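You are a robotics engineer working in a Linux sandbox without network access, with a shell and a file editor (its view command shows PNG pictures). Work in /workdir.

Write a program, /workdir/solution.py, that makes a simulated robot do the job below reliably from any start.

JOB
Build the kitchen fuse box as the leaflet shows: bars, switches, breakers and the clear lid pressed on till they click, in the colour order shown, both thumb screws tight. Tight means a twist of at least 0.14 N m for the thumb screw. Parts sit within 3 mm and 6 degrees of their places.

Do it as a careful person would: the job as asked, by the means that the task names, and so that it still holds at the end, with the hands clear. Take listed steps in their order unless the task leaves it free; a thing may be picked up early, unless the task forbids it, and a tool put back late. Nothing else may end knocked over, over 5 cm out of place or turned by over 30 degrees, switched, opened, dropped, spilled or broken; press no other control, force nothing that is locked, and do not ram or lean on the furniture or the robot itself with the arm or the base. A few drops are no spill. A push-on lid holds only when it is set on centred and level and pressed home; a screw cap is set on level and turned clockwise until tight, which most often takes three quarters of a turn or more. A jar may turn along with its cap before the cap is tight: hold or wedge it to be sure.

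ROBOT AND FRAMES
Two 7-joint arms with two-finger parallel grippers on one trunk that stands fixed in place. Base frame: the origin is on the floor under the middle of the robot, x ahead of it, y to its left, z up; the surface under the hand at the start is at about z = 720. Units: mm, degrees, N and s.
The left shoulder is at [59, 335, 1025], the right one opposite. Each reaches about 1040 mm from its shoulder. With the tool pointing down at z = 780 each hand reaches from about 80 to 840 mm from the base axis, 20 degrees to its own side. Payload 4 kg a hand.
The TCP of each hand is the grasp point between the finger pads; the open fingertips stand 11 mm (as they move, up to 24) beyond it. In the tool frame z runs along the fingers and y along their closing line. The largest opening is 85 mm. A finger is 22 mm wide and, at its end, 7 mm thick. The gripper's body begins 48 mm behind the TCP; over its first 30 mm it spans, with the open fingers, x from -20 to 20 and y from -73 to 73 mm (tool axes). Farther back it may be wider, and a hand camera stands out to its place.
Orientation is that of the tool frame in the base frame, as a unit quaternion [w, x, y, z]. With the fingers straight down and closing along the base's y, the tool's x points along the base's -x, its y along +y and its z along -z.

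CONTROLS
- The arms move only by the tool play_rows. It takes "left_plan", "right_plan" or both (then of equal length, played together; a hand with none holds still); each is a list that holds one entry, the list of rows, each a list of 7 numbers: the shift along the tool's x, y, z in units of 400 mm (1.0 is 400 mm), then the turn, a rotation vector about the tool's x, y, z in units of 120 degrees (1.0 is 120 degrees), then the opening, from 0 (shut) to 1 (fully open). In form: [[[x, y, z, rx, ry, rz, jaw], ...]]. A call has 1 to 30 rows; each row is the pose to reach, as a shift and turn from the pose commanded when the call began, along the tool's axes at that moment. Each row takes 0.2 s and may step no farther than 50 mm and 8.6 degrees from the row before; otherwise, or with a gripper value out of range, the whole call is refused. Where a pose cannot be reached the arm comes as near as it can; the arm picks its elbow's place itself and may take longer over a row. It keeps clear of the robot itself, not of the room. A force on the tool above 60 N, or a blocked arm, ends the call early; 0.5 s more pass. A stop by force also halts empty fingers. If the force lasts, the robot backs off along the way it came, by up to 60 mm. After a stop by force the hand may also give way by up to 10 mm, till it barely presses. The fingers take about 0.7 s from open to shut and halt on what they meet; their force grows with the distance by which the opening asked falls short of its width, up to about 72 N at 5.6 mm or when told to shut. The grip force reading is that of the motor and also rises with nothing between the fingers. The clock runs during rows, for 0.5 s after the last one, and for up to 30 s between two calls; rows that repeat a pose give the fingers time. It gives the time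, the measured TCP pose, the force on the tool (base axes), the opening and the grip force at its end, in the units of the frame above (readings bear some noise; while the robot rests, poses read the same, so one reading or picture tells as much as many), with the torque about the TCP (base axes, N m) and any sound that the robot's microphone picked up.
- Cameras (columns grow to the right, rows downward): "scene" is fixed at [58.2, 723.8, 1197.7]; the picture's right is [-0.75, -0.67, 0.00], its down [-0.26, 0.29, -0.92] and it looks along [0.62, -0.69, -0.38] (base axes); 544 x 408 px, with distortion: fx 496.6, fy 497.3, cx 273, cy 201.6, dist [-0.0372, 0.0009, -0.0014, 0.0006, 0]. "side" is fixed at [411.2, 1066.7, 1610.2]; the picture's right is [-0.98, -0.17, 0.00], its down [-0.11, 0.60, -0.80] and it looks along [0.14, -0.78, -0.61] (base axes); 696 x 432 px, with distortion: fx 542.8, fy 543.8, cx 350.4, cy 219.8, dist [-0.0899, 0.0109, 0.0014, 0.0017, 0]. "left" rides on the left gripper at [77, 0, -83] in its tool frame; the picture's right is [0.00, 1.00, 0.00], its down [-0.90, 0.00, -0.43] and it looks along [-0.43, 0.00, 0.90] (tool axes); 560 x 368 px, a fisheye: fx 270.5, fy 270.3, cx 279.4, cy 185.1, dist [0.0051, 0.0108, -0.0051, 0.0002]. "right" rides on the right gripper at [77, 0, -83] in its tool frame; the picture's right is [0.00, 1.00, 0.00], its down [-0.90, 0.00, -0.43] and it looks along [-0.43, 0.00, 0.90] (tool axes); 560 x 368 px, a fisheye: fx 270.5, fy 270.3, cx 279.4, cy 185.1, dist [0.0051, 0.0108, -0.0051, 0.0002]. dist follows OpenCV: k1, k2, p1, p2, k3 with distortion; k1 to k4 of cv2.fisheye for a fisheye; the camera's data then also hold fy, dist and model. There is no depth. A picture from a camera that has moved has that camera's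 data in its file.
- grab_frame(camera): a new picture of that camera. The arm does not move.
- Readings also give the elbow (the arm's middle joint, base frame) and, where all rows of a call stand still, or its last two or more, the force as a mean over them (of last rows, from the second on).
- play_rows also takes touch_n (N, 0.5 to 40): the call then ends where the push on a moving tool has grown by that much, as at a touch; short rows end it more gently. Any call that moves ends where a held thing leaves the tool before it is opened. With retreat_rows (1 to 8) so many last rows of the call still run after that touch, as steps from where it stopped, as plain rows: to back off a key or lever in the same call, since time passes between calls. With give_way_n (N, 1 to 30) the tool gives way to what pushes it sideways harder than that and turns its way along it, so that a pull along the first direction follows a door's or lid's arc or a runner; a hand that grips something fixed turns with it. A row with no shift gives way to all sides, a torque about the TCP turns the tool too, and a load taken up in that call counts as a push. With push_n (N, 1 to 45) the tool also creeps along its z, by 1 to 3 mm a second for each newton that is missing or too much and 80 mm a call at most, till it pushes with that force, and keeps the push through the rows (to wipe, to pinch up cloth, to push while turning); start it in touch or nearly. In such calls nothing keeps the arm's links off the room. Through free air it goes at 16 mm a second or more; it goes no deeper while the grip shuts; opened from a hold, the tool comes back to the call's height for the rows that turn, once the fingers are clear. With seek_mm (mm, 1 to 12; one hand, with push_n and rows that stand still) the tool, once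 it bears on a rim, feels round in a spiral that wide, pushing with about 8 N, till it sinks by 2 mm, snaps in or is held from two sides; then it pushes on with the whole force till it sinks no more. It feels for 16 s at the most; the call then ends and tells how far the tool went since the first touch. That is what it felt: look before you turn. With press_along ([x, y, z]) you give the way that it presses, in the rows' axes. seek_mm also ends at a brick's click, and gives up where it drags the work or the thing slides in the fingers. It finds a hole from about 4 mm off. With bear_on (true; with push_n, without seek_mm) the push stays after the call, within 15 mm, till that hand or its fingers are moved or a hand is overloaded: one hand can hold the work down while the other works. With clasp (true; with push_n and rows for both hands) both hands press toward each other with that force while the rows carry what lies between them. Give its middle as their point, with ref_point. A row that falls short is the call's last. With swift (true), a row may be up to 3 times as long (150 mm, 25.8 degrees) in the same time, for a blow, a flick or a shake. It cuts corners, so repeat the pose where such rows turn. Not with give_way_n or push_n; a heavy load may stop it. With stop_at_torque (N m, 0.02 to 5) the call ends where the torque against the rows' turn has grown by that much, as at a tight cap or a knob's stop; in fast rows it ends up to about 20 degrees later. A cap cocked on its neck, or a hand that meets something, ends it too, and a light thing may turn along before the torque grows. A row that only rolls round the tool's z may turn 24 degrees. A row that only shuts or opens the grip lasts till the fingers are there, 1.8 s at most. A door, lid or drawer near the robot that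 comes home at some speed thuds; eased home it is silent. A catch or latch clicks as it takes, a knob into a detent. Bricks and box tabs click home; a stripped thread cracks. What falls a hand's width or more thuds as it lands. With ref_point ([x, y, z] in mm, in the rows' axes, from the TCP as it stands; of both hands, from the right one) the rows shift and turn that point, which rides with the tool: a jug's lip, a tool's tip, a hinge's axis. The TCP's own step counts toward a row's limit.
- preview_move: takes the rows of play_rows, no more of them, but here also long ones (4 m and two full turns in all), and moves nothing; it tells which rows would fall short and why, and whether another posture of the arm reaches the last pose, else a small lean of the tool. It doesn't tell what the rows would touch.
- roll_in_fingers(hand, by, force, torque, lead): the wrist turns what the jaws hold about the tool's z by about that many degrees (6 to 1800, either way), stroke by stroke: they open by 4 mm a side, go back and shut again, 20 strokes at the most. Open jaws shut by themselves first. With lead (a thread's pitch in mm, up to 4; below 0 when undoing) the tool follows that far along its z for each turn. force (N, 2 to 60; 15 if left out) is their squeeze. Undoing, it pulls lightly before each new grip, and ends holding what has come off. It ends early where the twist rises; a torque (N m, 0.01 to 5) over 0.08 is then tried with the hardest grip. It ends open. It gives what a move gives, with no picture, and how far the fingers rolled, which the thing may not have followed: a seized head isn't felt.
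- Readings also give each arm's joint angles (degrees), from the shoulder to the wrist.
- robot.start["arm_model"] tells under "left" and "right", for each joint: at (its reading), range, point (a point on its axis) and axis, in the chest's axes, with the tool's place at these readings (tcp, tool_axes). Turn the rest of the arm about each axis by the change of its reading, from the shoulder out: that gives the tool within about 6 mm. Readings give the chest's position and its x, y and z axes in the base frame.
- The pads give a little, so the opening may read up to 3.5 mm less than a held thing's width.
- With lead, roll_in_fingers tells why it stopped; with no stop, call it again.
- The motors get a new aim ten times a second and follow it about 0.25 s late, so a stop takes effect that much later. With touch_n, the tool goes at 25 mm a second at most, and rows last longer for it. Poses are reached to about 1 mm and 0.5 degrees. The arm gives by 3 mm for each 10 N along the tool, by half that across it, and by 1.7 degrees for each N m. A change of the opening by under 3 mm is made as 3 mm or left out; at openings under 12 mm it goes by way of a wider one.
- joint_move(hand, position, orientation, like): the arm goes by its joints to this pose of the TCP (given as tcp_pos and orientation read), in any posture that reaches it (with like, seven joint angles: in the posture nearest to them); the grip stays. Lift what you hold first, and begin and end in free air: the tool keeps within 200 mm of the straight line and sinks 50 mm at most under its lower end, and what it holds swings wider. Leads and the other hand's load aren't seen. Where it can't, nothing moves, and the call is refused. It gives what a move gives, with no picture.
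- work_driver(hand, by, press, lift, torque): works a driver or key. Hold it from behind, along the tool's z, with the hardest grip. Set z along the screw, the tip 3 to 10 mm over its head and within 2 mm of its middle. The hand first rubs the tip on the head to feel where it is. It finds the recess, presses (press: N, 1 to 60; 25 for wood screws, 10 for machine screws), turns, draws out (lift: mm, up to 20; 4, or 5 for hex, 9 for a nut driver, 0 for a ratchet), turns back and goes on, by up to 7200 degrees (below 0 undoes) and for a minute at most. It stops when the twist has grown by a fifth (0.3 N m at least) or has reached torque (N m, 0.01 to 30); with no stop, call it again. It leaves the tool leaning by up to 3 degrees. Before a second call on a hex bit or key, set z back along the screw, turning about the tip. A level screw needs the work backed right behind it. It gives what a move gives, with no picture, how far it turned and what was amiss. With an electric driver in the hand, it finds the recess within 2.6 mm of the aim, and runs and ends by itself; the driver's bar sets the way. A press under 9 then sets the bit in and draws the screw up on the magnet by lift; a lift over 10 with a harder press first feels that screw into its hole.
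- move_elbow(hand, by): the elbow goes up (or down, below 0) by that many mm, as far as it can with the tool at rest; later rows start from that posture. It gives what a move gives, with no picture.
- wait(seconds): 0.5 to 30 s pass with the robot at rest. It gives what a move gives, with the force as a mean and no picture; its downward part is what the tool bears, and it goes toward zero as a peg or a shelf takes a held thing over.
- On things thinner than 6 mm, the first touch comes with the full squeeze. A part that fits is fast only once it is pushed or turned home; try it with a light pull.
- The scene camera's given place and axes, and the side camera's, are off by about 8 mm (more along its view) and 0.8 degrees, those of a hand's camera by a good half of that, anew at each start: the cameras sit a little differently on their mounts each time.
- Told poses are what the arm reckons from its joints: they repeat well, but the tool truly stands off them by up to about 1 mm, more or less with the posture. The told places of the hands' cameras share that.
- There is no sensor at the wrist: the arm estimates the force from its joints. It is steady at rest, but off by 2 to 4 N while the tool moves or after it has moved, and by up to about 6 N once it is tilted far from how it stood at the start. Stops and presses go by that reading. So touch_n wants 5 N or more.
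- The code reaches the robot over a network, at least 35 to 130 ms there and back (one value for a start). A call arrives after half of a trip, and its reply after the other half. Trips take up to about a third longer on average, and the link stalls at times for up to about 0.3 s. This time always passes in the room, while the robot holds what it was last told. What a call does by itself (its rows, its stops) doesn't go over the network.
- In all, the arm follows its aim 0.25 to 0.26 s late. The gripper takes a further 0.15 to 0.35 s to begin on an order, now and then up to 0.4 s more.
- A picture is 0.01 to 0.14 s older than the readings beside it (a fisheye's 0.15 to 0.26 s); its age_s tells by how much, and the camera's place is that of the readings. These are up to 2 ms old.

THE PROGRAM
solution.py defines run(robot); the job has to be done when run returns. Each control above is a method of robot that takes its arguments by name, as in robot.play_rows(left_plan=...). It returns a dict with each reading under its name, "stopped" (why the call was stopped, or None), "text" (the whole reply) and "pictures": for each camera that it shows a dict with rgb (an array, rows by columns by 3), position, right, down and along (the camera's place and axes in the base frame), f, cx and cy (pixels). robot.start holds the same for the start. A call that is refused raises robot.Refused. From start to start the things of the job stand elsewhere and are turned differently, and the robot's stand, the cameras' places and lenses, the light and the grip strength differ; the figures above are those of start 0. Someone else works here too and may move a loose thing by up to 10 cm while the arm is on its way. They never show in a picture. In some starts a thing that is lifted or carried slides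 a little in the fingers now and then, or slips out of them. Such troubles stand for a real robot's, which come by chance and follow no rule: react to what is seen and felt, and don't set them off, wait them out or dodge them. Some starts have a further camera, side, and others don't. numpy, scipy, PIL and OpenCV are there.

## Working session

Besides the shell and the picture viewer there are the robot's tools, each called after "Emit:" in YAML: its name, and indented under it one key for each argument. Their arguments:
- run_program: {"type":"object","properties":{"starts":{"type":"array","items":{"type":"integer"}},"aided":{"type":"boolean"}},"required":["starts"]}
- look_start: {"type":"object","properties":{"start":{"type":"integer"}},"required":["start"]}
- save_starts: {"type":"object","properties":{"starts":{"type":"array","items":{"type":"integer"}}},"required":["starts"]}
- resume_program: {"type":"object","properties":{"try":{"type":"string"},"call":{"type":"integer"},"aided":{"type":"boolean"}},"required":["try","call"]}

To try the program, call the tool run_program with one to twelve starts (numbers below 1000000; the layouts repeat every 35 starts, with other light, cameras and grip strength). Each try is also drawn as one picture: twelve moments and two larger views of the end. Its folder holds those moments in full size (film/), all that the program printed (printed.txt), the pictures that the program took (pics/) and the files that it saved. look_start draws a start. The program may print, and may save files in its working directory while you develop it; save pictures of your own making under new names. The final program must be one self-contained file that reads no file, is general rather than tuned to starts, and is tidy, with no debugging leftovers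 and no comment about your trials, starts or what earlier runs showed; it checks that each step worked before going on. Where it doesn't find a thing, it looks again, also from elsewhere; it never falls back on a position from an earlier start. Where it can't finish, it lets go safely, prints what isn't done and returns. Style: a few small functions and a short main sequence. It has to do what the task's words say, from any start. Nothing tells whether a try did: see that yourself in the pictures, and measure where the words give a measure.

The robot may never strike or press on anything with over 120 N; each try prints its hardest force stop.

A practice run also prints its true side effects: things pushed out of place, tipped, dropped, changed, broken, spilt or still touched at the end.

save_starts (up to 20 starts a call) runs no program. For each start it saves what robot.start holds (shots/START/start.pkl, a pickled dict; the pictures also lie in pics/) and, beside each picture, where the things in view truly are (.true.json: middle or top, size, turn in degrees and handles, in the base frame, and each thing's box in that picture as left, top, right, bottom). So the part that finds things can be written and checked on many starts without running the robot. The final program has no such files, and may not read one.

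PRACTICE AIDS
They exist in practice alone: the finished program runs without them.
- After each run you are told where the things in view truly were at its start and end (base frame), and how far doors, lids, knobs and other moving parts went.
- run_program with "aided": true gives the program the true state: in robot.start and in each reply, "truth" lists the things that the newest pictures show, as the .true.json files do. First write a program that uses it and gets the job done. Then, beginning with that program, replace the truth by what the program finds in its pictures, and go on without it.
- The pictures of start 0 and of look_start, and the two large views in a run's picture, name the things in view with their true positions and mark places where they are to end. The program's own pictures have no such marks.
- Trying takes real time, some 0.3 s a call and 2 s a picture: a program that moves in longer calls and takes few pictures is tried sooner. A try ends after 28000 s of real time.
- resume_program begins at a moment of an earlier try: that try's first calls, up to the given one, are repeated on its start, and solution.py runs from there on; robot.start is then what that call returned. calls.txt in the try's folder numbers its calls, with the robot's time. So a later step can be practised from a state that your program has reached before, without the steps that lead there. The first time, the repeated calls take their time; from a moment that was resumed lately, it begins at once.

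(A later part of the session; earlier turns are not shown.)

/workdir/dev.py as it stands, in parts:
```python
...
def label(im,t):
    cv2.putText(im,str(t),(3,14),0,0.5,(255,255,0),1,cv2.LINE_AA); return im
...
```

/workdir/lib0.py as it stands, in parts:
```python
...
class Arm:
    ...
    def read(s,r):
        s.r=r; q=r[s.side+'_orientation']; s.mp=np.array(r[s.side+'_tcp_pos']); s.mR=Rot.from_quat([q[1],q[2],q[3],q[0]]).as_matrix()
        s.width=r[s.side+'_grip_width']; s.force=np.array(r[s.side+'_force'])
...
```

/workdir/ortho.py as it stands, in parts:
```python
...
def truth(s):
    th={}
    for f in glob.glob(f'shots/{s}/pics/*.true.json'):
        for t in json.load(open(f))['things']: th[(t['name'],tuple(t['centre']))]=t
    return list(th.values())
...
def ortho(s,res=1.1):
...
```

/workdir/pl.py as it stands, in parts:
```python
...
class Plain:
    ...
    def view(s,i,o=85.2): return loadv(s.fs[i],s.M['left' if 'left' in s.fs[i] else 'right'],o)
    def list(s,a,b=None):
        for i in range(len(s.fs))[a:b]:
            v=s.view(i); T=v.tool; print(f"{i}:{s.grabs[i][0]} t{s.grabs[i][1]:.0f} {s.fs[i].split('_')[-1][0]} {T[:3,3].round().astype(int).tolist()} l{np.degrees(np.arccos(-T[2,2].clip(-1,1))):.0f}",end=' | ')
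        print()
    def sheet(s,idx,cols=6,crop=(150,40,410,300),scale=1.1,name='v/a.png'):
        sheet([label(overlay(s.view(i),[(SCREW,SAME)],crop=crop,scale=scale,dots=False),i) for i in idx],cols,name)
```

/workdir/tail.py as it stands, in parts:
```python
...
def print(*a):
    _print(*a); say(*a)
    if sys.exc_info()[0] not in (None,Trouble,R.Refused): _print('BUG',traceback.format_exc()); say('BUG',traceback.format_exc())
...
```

View /workdir/v/a.png

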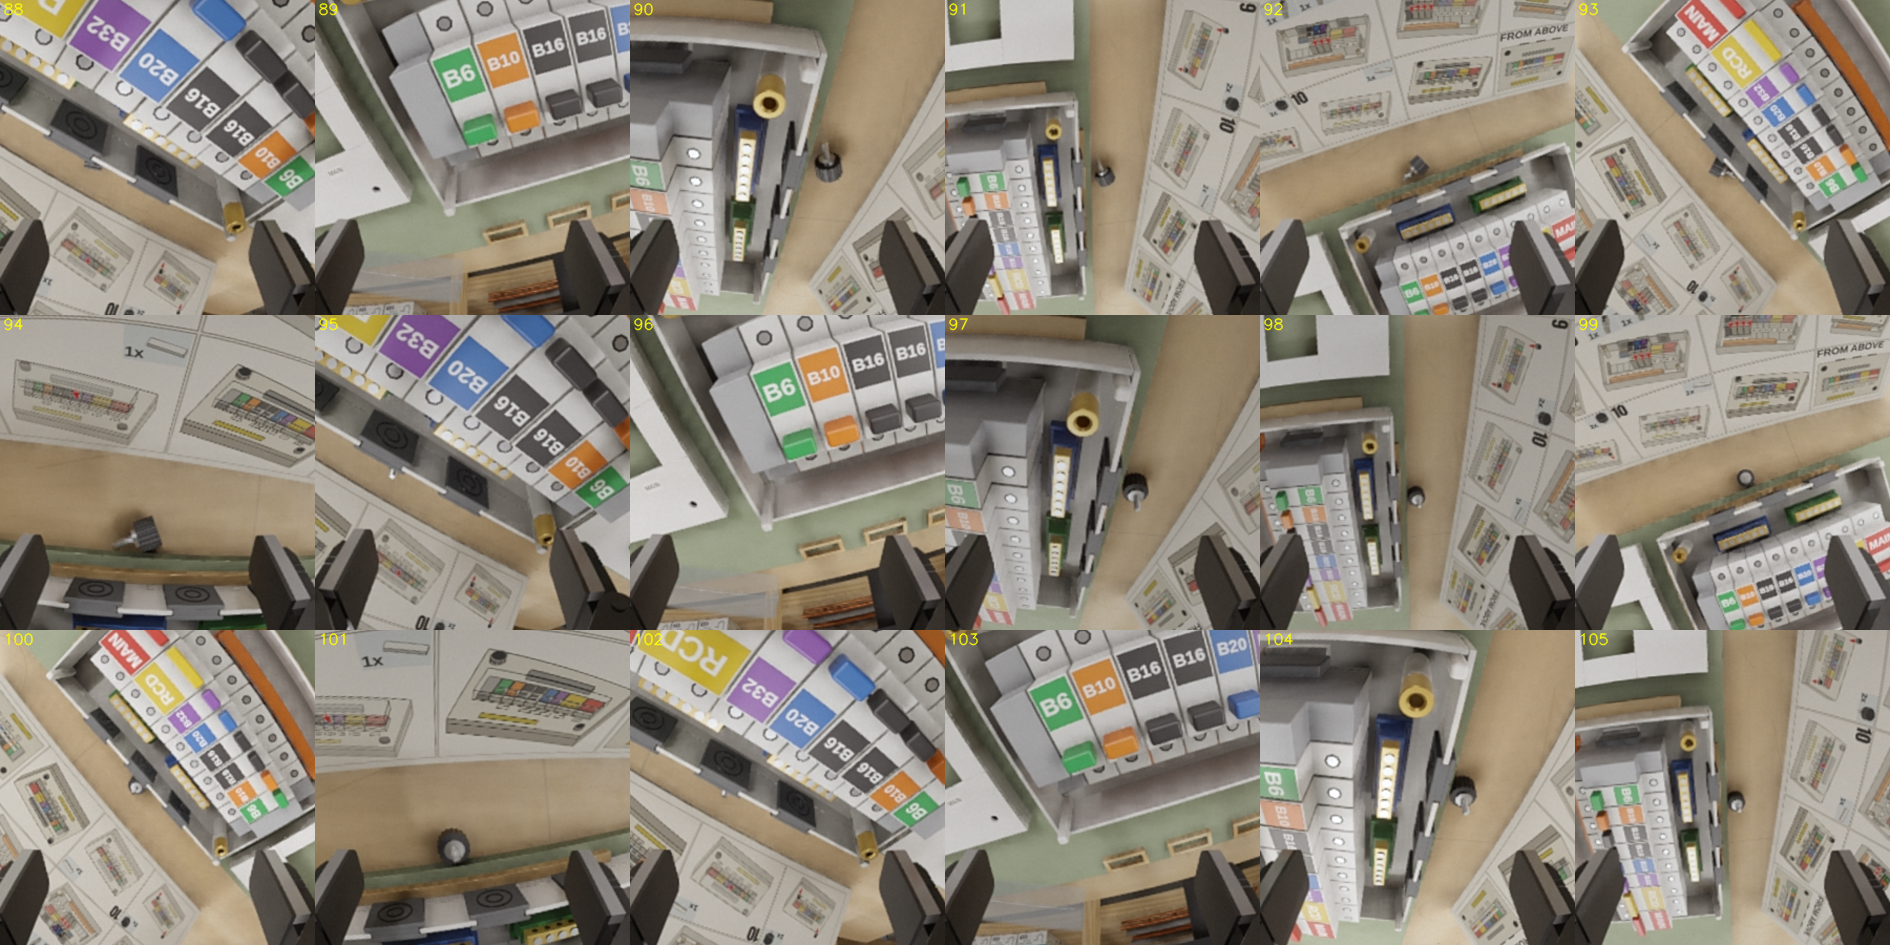

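View /workdir/v/b.png

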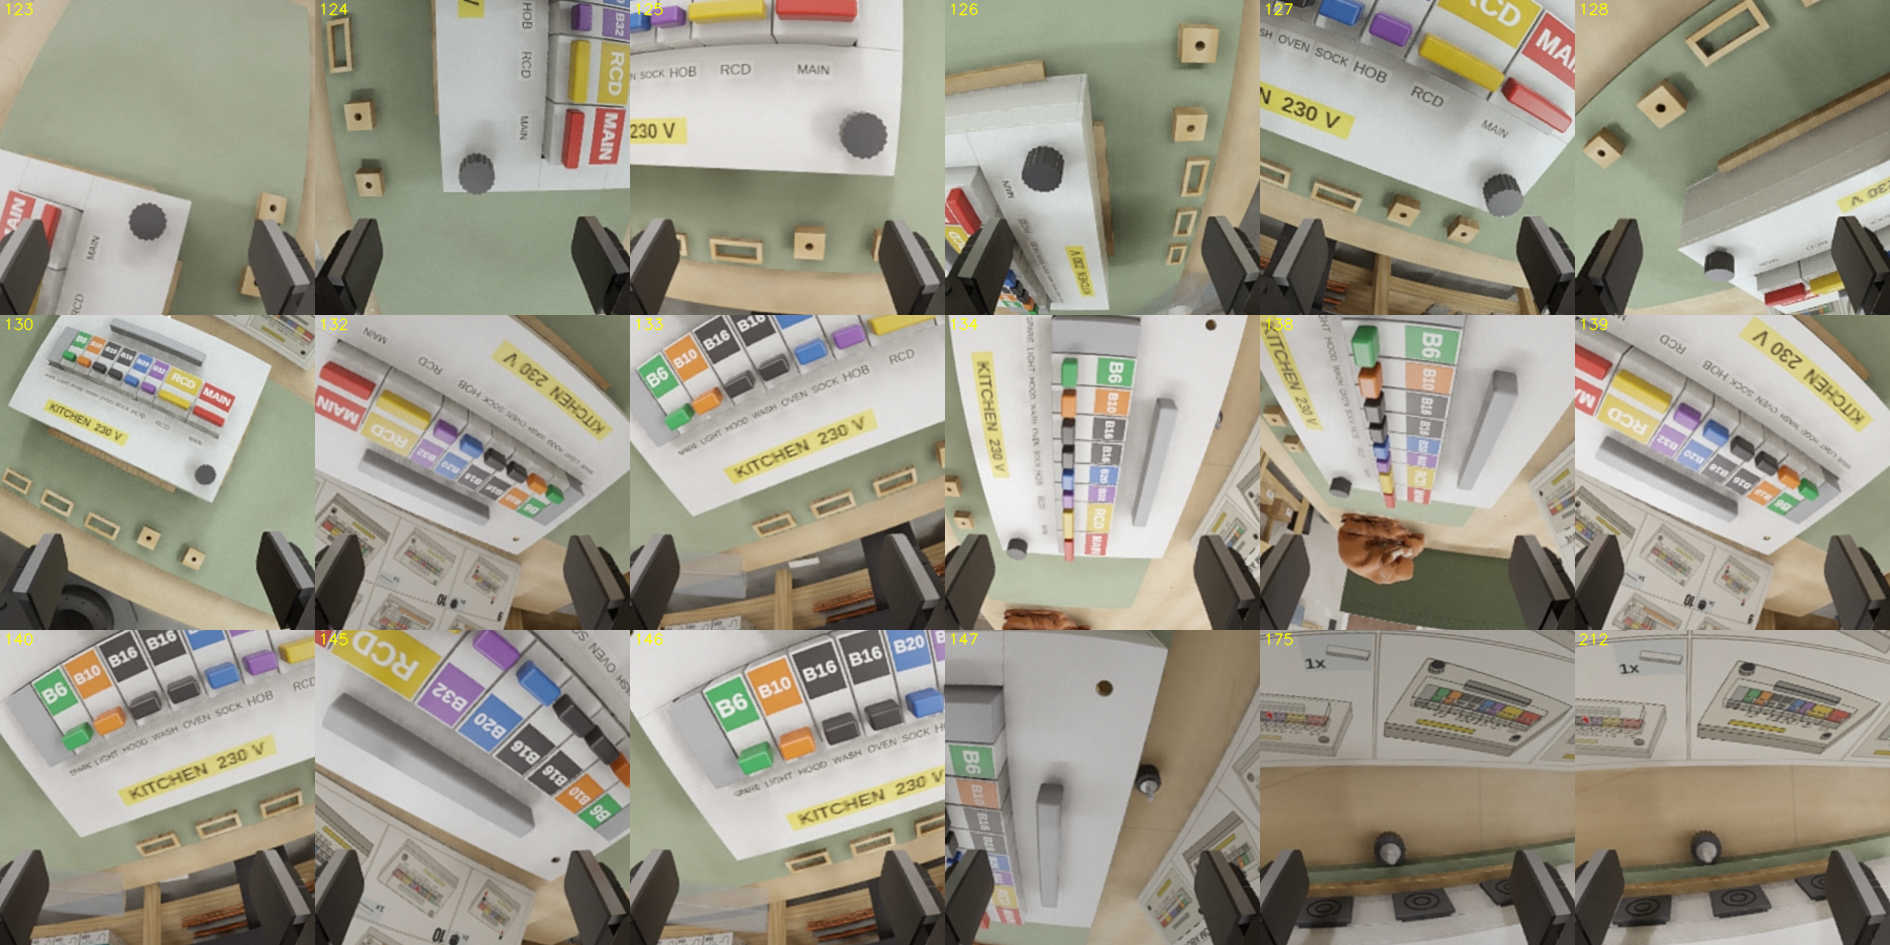

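Emit:
save_starts:
  starts: [241,243,249]

```text
shots/241: start.pkl, pics/000_scene.true.json, pics/000_right.true.json, pics/000_left.true.json, pics/000_side.true.json
shots/243: start.pkl, pics/000_scene.true.json, pics/000_right.true.json, pics/000_left.true.json, pics/000_side.true.json
shots/249: start.pkl, pics/000_scene.true.json, pics/000_right.true.json, pics/000_left.true.json, pics/000_side.true.json
```

```bash
cd /workdir && export OMP_NUM_THREADS=1 && cat > t103.py <<'E'
exec(open('/workdir/pl.py').read())
for s in (241,243,249):
    print(s,[(t['name'],t['centre']) for t in truth(s) if 'screw' in t['name']])
p=Plain('042_start241'); print(len(p.fs)); p.list(150,260)
E
sleep 20; timeout 500 python t103.py
```

```text
241 []
243 []
249 []
331
150:981 t1895 r [690, -48, 887] l18 | 151:984 t1912 r [639, -34, 1008] l10 | 152:987 t1919 r [683, -78, 1020] l25 | 153:992 t1927 r [682, -140, 1008] l10 | 154:995 t1946 r [721, -55, 877] l3 | 155:1003 t1958 r [717, -92, 885] l18 | 156:1006 t1965 r [664, -86, 871] l12 | 157:1009 t1972 r [699, -45, 885] l18 | 158:1012 t1987 r [648, -31, 1006] l10 | 159:1015 t1994 r [691, -76, 1017] l25 | 160:1018 t1999 r [690, -136, 1006] l10 | 161:1022 t2019 r [719, -67, 880] l8 | 162:1035 t2043 l [532, 453, 876] l26 | 163:1038 t2046 l [713, 453, 916] l25 | 164:1043 t2052 l [712, 273, 914] l25 | 165:1048 t2059 l [533, 273, 875] l26 | 166:1051 t2062 l [533, 93, 875] l26 | 167:1056 t2070 l [713, 94, 915] l26 | 168:1065 t2085 r [532, -453, 875] l26 | 169:1068 t2088 r [713, -453, 916] l26 | 170:1073 t2094 r [712, -273, 914] l26 | 171:1078 t2101 r [533, -274, 875] l26 | 172:1081 t2105 r [533, -93, 875] l26 | 173:1086 t2112 r [713, -93, 915] l26 | 174:1091 t2152 r [701, -89, 890] l18 | 175:1094 t2159 r [660, -79, 878] l12 | 176:1097 t2166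 r [681, -43, 891] l18 | 177:1101 t2185 r [581, -480, 822] l18 | 178:1105 t2192 r [620, -466, 823] l12 | 179:1109 t2200 r [593, -433, 821] l18 | 180:1115 t2210 r [560, -392, 941] l10 | 181:1118 t2216 r [570, -452, 955] l25 | 182:1121 t2221 r [533, -502, 941] l10 | 183:1128 t2244 l [723, -52, 879] l46 | 184:1133 t2255 r [718, -104, 896] l18 | 185:1136 t2262 r [666, -98, 880] l12 | 186:1139 t2269 r [700, -58, 896] l18 | 187:1142 t2283 r [650, -42, 1017] l10 | 188:1145 t2288 r [692, -87, 1030] l25 | 189:1150 t2296 r [691, -148, 1016] l10 | 190:1153 t2331 r [728, -53, 881] l9 | 191:1161 t2347 r [717, -85, 890] l18 | 192:1164 t2354 r [663, -83, 874] l12 | 193:1167 t2362 r [699, -41, 889] l18 | 194:1172 t2388 r [725, -91, 876] l60 | 195:1181 t2404 r [716, -92, 888] l18 | 196:1184 t2411 r [663, -86, 873] l12 | 197:1187 t2418 r [698, -46, 888] l18 | 198:1190 t2431 r [648, -32, 1007] l10 | 199:1193 t2436 r [691, -76, 1021] l25 | 200:1198 t2445 r [690, -138, 1007] l10 | 201:1201 t2479 r [721, -72, 878] l12 | 202:1213 t2501 l [534, 492, 883] l26 | 203:1218 t2508 l [714, 492, 922] l26 | 204:1221 t2511 l [715, 312, 924] l26 | 205:1226 t2521 l [535, 312, 883] l25 | 206:1229 t2524 l [535, 132, 884] l25 | 207:1234 t2531 l [714, 132, 924] l26 | 208:1243 t2548 r [535, -493, 882] l26 | 209:1246 t2551 r [715, -491, 924] l26 | 210:1249 t2554 r [715, -311, 924] l26 | 211:1254 t2562 r [535, -312, 883] l26 | 212:1257 t2565 r [535, -133, 884] l26 | 213:1262 t2573 r [715, -132, 923] l26 | 214:1267 t2607 r [714, -109, 896] l18 | 215:1270 t2614 r [667, -100, 882] l12 | 216:1273 t2621 r [696, -63, 896] l18 | 217:1277 t2652 r [581, -481, 821] l18 | 218:1281 t2659 r [621, -466, 823] l12 | 219:1285 t2667 r [593, -433, 821] l18 | 220:1289 t2676 r [561, -392, 941] l10 | 221:1294 t2686 r [570, -454, 954]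 l25 | 222:1299 t2694 r [533, -503, 942] l10 | 223:1302 t2730 r [722, -55, 880] l19 | 224:1310 t2746 r [716, -88, 887] l18 | 225:1313 t2754 r [663, -84, 872] l12 | 226:1316 t2761 r [698, -44, 886] l18 | 227:1319 t2774 r [716, -53, 878] l8 | 228:1329 t2793 l [490, 428, 877] l26 | 229:1332 t2797 l [669, 428, 917] l26 | 230:1335 t2800 l [669, 250, 916] l26 | 231:1340 t2807 l [489, 248, 877] l25 | 232:1343 t2810 l [489, 69, 878] l26 | 233:1348 t2819 l [669, 68, 918] l26 | 234:1357 t2836 r [489, -429, 877] l26 | 235:1360 t2840 r [670, -428, 917] l26 | 236:1363 t2843 r [669, -249, 917] l26 | 237:1368 t2848 r [490, -249, 877] l26 | 238:1371 t2852 r [490, -70, 877] l25 | 239:1376 t2860 r [669, -69, 917] l25 | 240:1381 t2890 r [715, -91, 884] l18 | 241:1384 t2897 r [664, -86, 870] l12 | 242:1387 t2905 r [698, -46, 885] l18 | 243:1390 t2924 r [647, -31, 1005] l10 | 244:1393 t2931 r [691, -75, 1017] l25 | 245:1396 t2936 r [689, -136, 1005] l10 | 246:1399 t2951 r [581, -480, 821] l18 | 247:1403 t2959 r [621, -466, 824] l12 | 248:1407 t2966 r [592, -433, 822] l18 | 249:1413 t2978 r [560, -391, 941] l10 | 250:1416 t2984 r [570, -452, 953] l25 | 251:1419 t2989 r [533, -502, 941] l10 | 252:1422 t3005 r [718, -63, 885] l16 | 253:1428 t3018 r [721, -91, 888] l18 | 254:1431 t3024 r [664, -89, 873] l12 | 255:1434 t3032 r [702, -46, 890] l18 | 256:1437 t3048 r [652, -31, 1009] l10 | 257:1440 t3055 r [695, -76, 1021] l25 | 258:1443 t3060 r [694, -137, 1010] l10 | 259:1447 t3082 r [723, -63, 881] l9 | 
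```

```bash
cd /workdir && export OMP_NUM_THREADS=1 && cat > t103.py <<'E'
exec(open('/workdir/pl.py').read())
p=Plain('042_start241'); p.list(118,150)
p.sheet(list(range(126,156))[:24],8,crop=(130,20,430,320),scale=0.8)
print(open('shots/249/pics/000_scene.true.json').read()[:600])
E
timeout 500 python t103.py
```

```text
118:825 t1543 r [569, -453, 954] l25 | 119:830 t1551 r [531, -503, 942] l10 | 120:833 t1559 r [715, 154, 826] l30 | 121:841 t1575 r [754, -108, 876] l30 | 122:845 t1581 r [754, -109, 855] l33 | 123:852 t1592 r [755, -109, 852] l32 | 124:857 t1604 r [576, -208, 821] l18 | 125:861 t1611 r [602, -175, 829] l12 | 126:865 t1619 r [562, -161, 821] l18 | 127:871 t1643 l [579, -200, 811] l15 | 128:881 t1659 l [666, 114, 798] l0 | 129:889 t1669 l [662, 105, 821] l18 | 130:893 t1677 l [686, 124, 820] l12 | 131:899 t1689 l [678, 152, 821] l18 | 132:904 t1703 l [666, 111, 808] l30 | 133:912 t1719 l [624, -197, 846] l60 | 134:916 t1723 l [623, -195, 843] l60 | 135:926 t1742 r [638, -223, 872] l18 | 136:929 t1749 r [665, -190, 875] l12 | 137:932 t1756 r [627, -173, 872] l18 | 138:937 t1769 r [578, -152, 992] l10 | 139:940 t1775 r [615, -202, 1004] l25 | 140:945 t1784 r [605, -262, 993] l10 | 141:948 t1797 r [712, -94, 888] l18 | 142:951 t1804 r [663, -87, 875] l12 | 143:954 t1812 r [693, -49, 890] l18 | 144:957 t1830 r [642, -35, 1010] l10 | 145:960 t1837 r [686, -80, 1023] l25 | 146:963 t1842 r [684, -140, 1010] l10 | 147:966 t1861 r [720, -72, 877] l3 | 148:975 t1881 r [708, -93, 888] l18 | 149:978 t1888 r [663, -86, 875] l12 | 
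{"time_s": 0.0, "things": [{"name": "cable grommet", "centre": [556.0, 142.0, 746.0], "size": [32.0, 10.0, 29.0], "yaw": -33.0, "tilt": 0, "foot_top_z": [732.0, 761.0], "box": [225, 178, 238, 191]}, {"name": "cable grommet", "centre": [540.0, 46.0, 746.0], "size": [32.0, 10.0, 29.0], "yaw": -90.0, "tilt": 0, "foot_top_z": [732.0, 761.0], "box": [230, 195, 238, 210]}, {"name": "cable grommet", "centre": [540.0, -18.0, 746.0], "size": [32.0, 10.0, 29.0], "yaw": -90.0, "tilt": 0, "foot_top_z": [732.0, 761.0], "box": [237, 207, 245, 224]}, {"name": "busbar", "centre": [592.0, 30.0, 743.0], "size":
```

View /workdir/v/a.png

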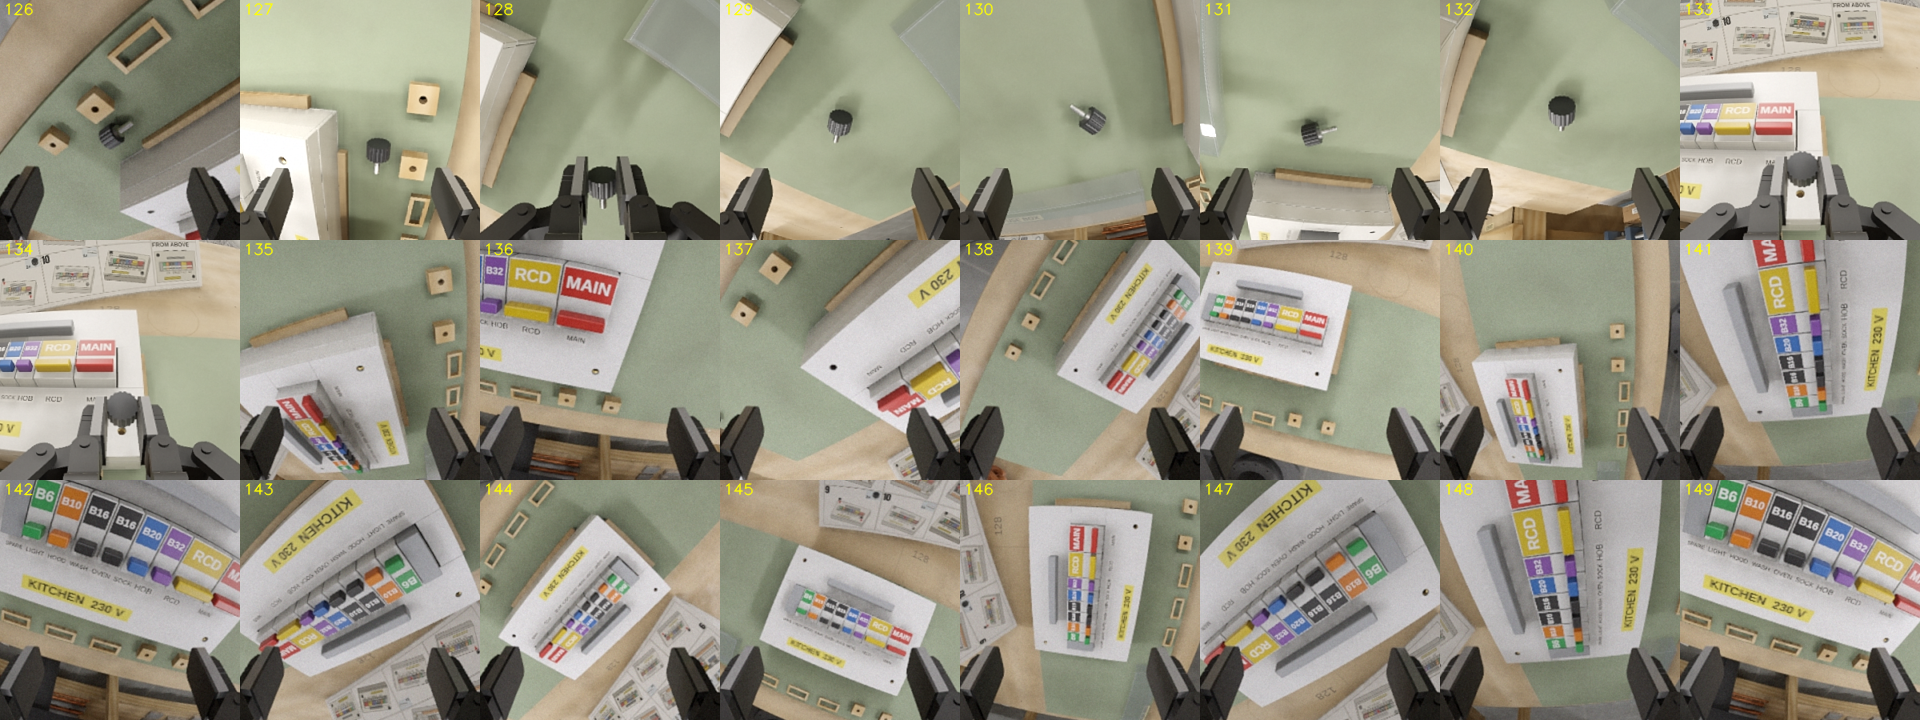

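```bash
cd /workdir && export OMP_NUM_THREADS=1 && cat > t103.py <<'E'
exec(open('/workdir/pl.py').read())
ims=[]
for s in (241,249):
    p=Plain(f'042_start{s}')
    ims.append(label(ortho([p.view(i) for i in range(12)],(430,880),(-600,600),735,0.85,grid=100),s))
sheet(ims,1)
E
timeout 500 python t103.py
```

```text
(no output)
```

View /workdir/v/a.png

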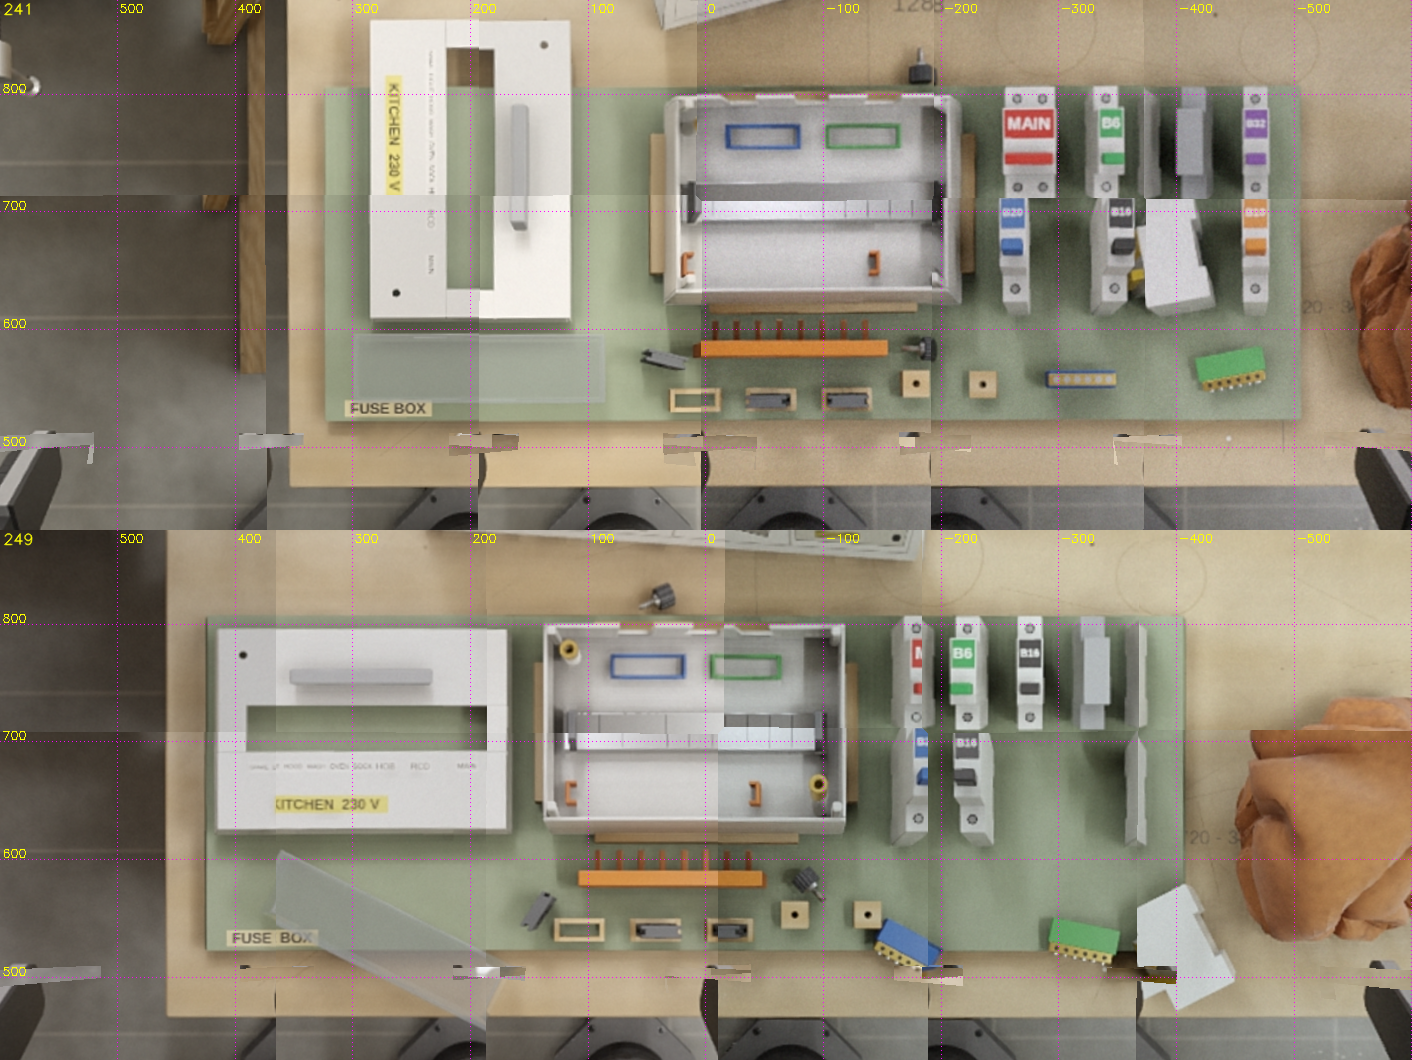

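```bash
cd /workdir && export OMP_NUM_THREADS=1 && cat > t103.py <<'E'
exec(open('/workdir/pl.py').read())
p=Plain('042_start241'); p.list(100,121)
p.sheet(list(range(104,120)),6,crop=(130,20,430,320),scale=1.0)
E
timeout 500 python t103.py; sed -n 775,835p runs/042_start241/calls.txt | cut -c1-150
```

```text
100:688 t1217 r [753, -271, 819] l18 | 101:694 t1237 r [765, -260, 807] l30 | 102:704 t1256 r [583, 27, 870] l60 | 103:714 t1277 l [583, 59, 849] l15 | 104:722 t1288 l [707, 0, 899] l15 | 105:726 t1296 l [705, 0, 842] l15 | 106:743 t1325 r [756, -426, 853] l15 | 107:754 t1351 r [706, 11, 904] l15 | 108:758 t1358 r [708, 11, 848] l15 | 109:774 t1414 r [816, -210, 823] l18 | 110:778 t1422 r [703, -208, 852] l12 | 111:782 t1430 r [806, -162, 816] l18 | 112:787 t1470 r [824, -187, 807] l18 | 113:795 t1483 r [599, -461, 795] l16 | 114:806 t1507 r [580, -481, 821] l18 | 115:810 t1515 r [619, -465, 823] l12 | 116:816 t1527 r [592, -434, 821] l18 | 117:820 t1534 r [559, -391, 940] l10 | 118:825 t1543 r [569, -453, 954] l25 | 119:830 t1551 r [531, -503, 942] l10 | 120:833 t1559 r [715, 154, 826] l30 | 
775 1414.8 s play_rows
776 1420.4 s play_rows
777 1421.6 s play_rows
778 1421.7 s grab_frame
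779 1422.7 s play_rows
780 1428.3 s play_rows
781 1429.7 s play_rows
782 1429.8 s grab_frame
783 1460.6 s play_rows
784 1467.2 s play_rows
785 1468.4 s play_rows
786 1469.5 s play_rows
787 1469.6 s grab_frame
788 1470.8 s play_rows
789 1473.8 s play_rows
790 1475.0 s play_rows
791 1476.3 s play_rows
792 1477.5 s play_rows
793 1481.2 s play_rows
794 1482.6 s play_rows
795 1482.7 s grab_frame
796 1483.9 s play_rows
797 1485.9 s play_rows
798 1487.1 s play_rows
799 1488.3 s play_rows
800 1489.4 s play_rows
801 1496.0 s play_rows
802 1501.6 s play_rows
803 1502.3 s play_rows
804 1504.7 s joint_move
805 1506.6 s play_rows
806 1506.7 s grab_frame
807 1507.6 s play_rows
808 1513.6 s play_rows
809 1514.8 s play_rows
810 1514.8 s grab_frame
811 1515.9 s play_rows
812 1522.1 s play_rows
813 1522.9 s play_rows
814 1525.5 s joint_move
815 1526.9 s play_rows
816 1527.0 s grab_frame
817 1531.7 s play_rows
818 1533.1 s play_rows
819 1534.3 s play_rows
820 1534.4 s grab_frame
821 1538.8 s play_rows
822 1539.6 s play_rows
823 1541.7 s joint_move
824 1542.9 s play_rows
825 1543.0 s grab_frame
826 1546.7 s play_rows
827 1547.5 s play_rows
828 1549.9 s joint_move
829 1551.1 s play_rows
830 1551.2 s grab_frame
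831 1557.6 s play_rows
832 1558.8 s play_rows
833 1558.9 s grab_frame
834 1560.6 s play_rows
835 1563.3 s play_rows
```

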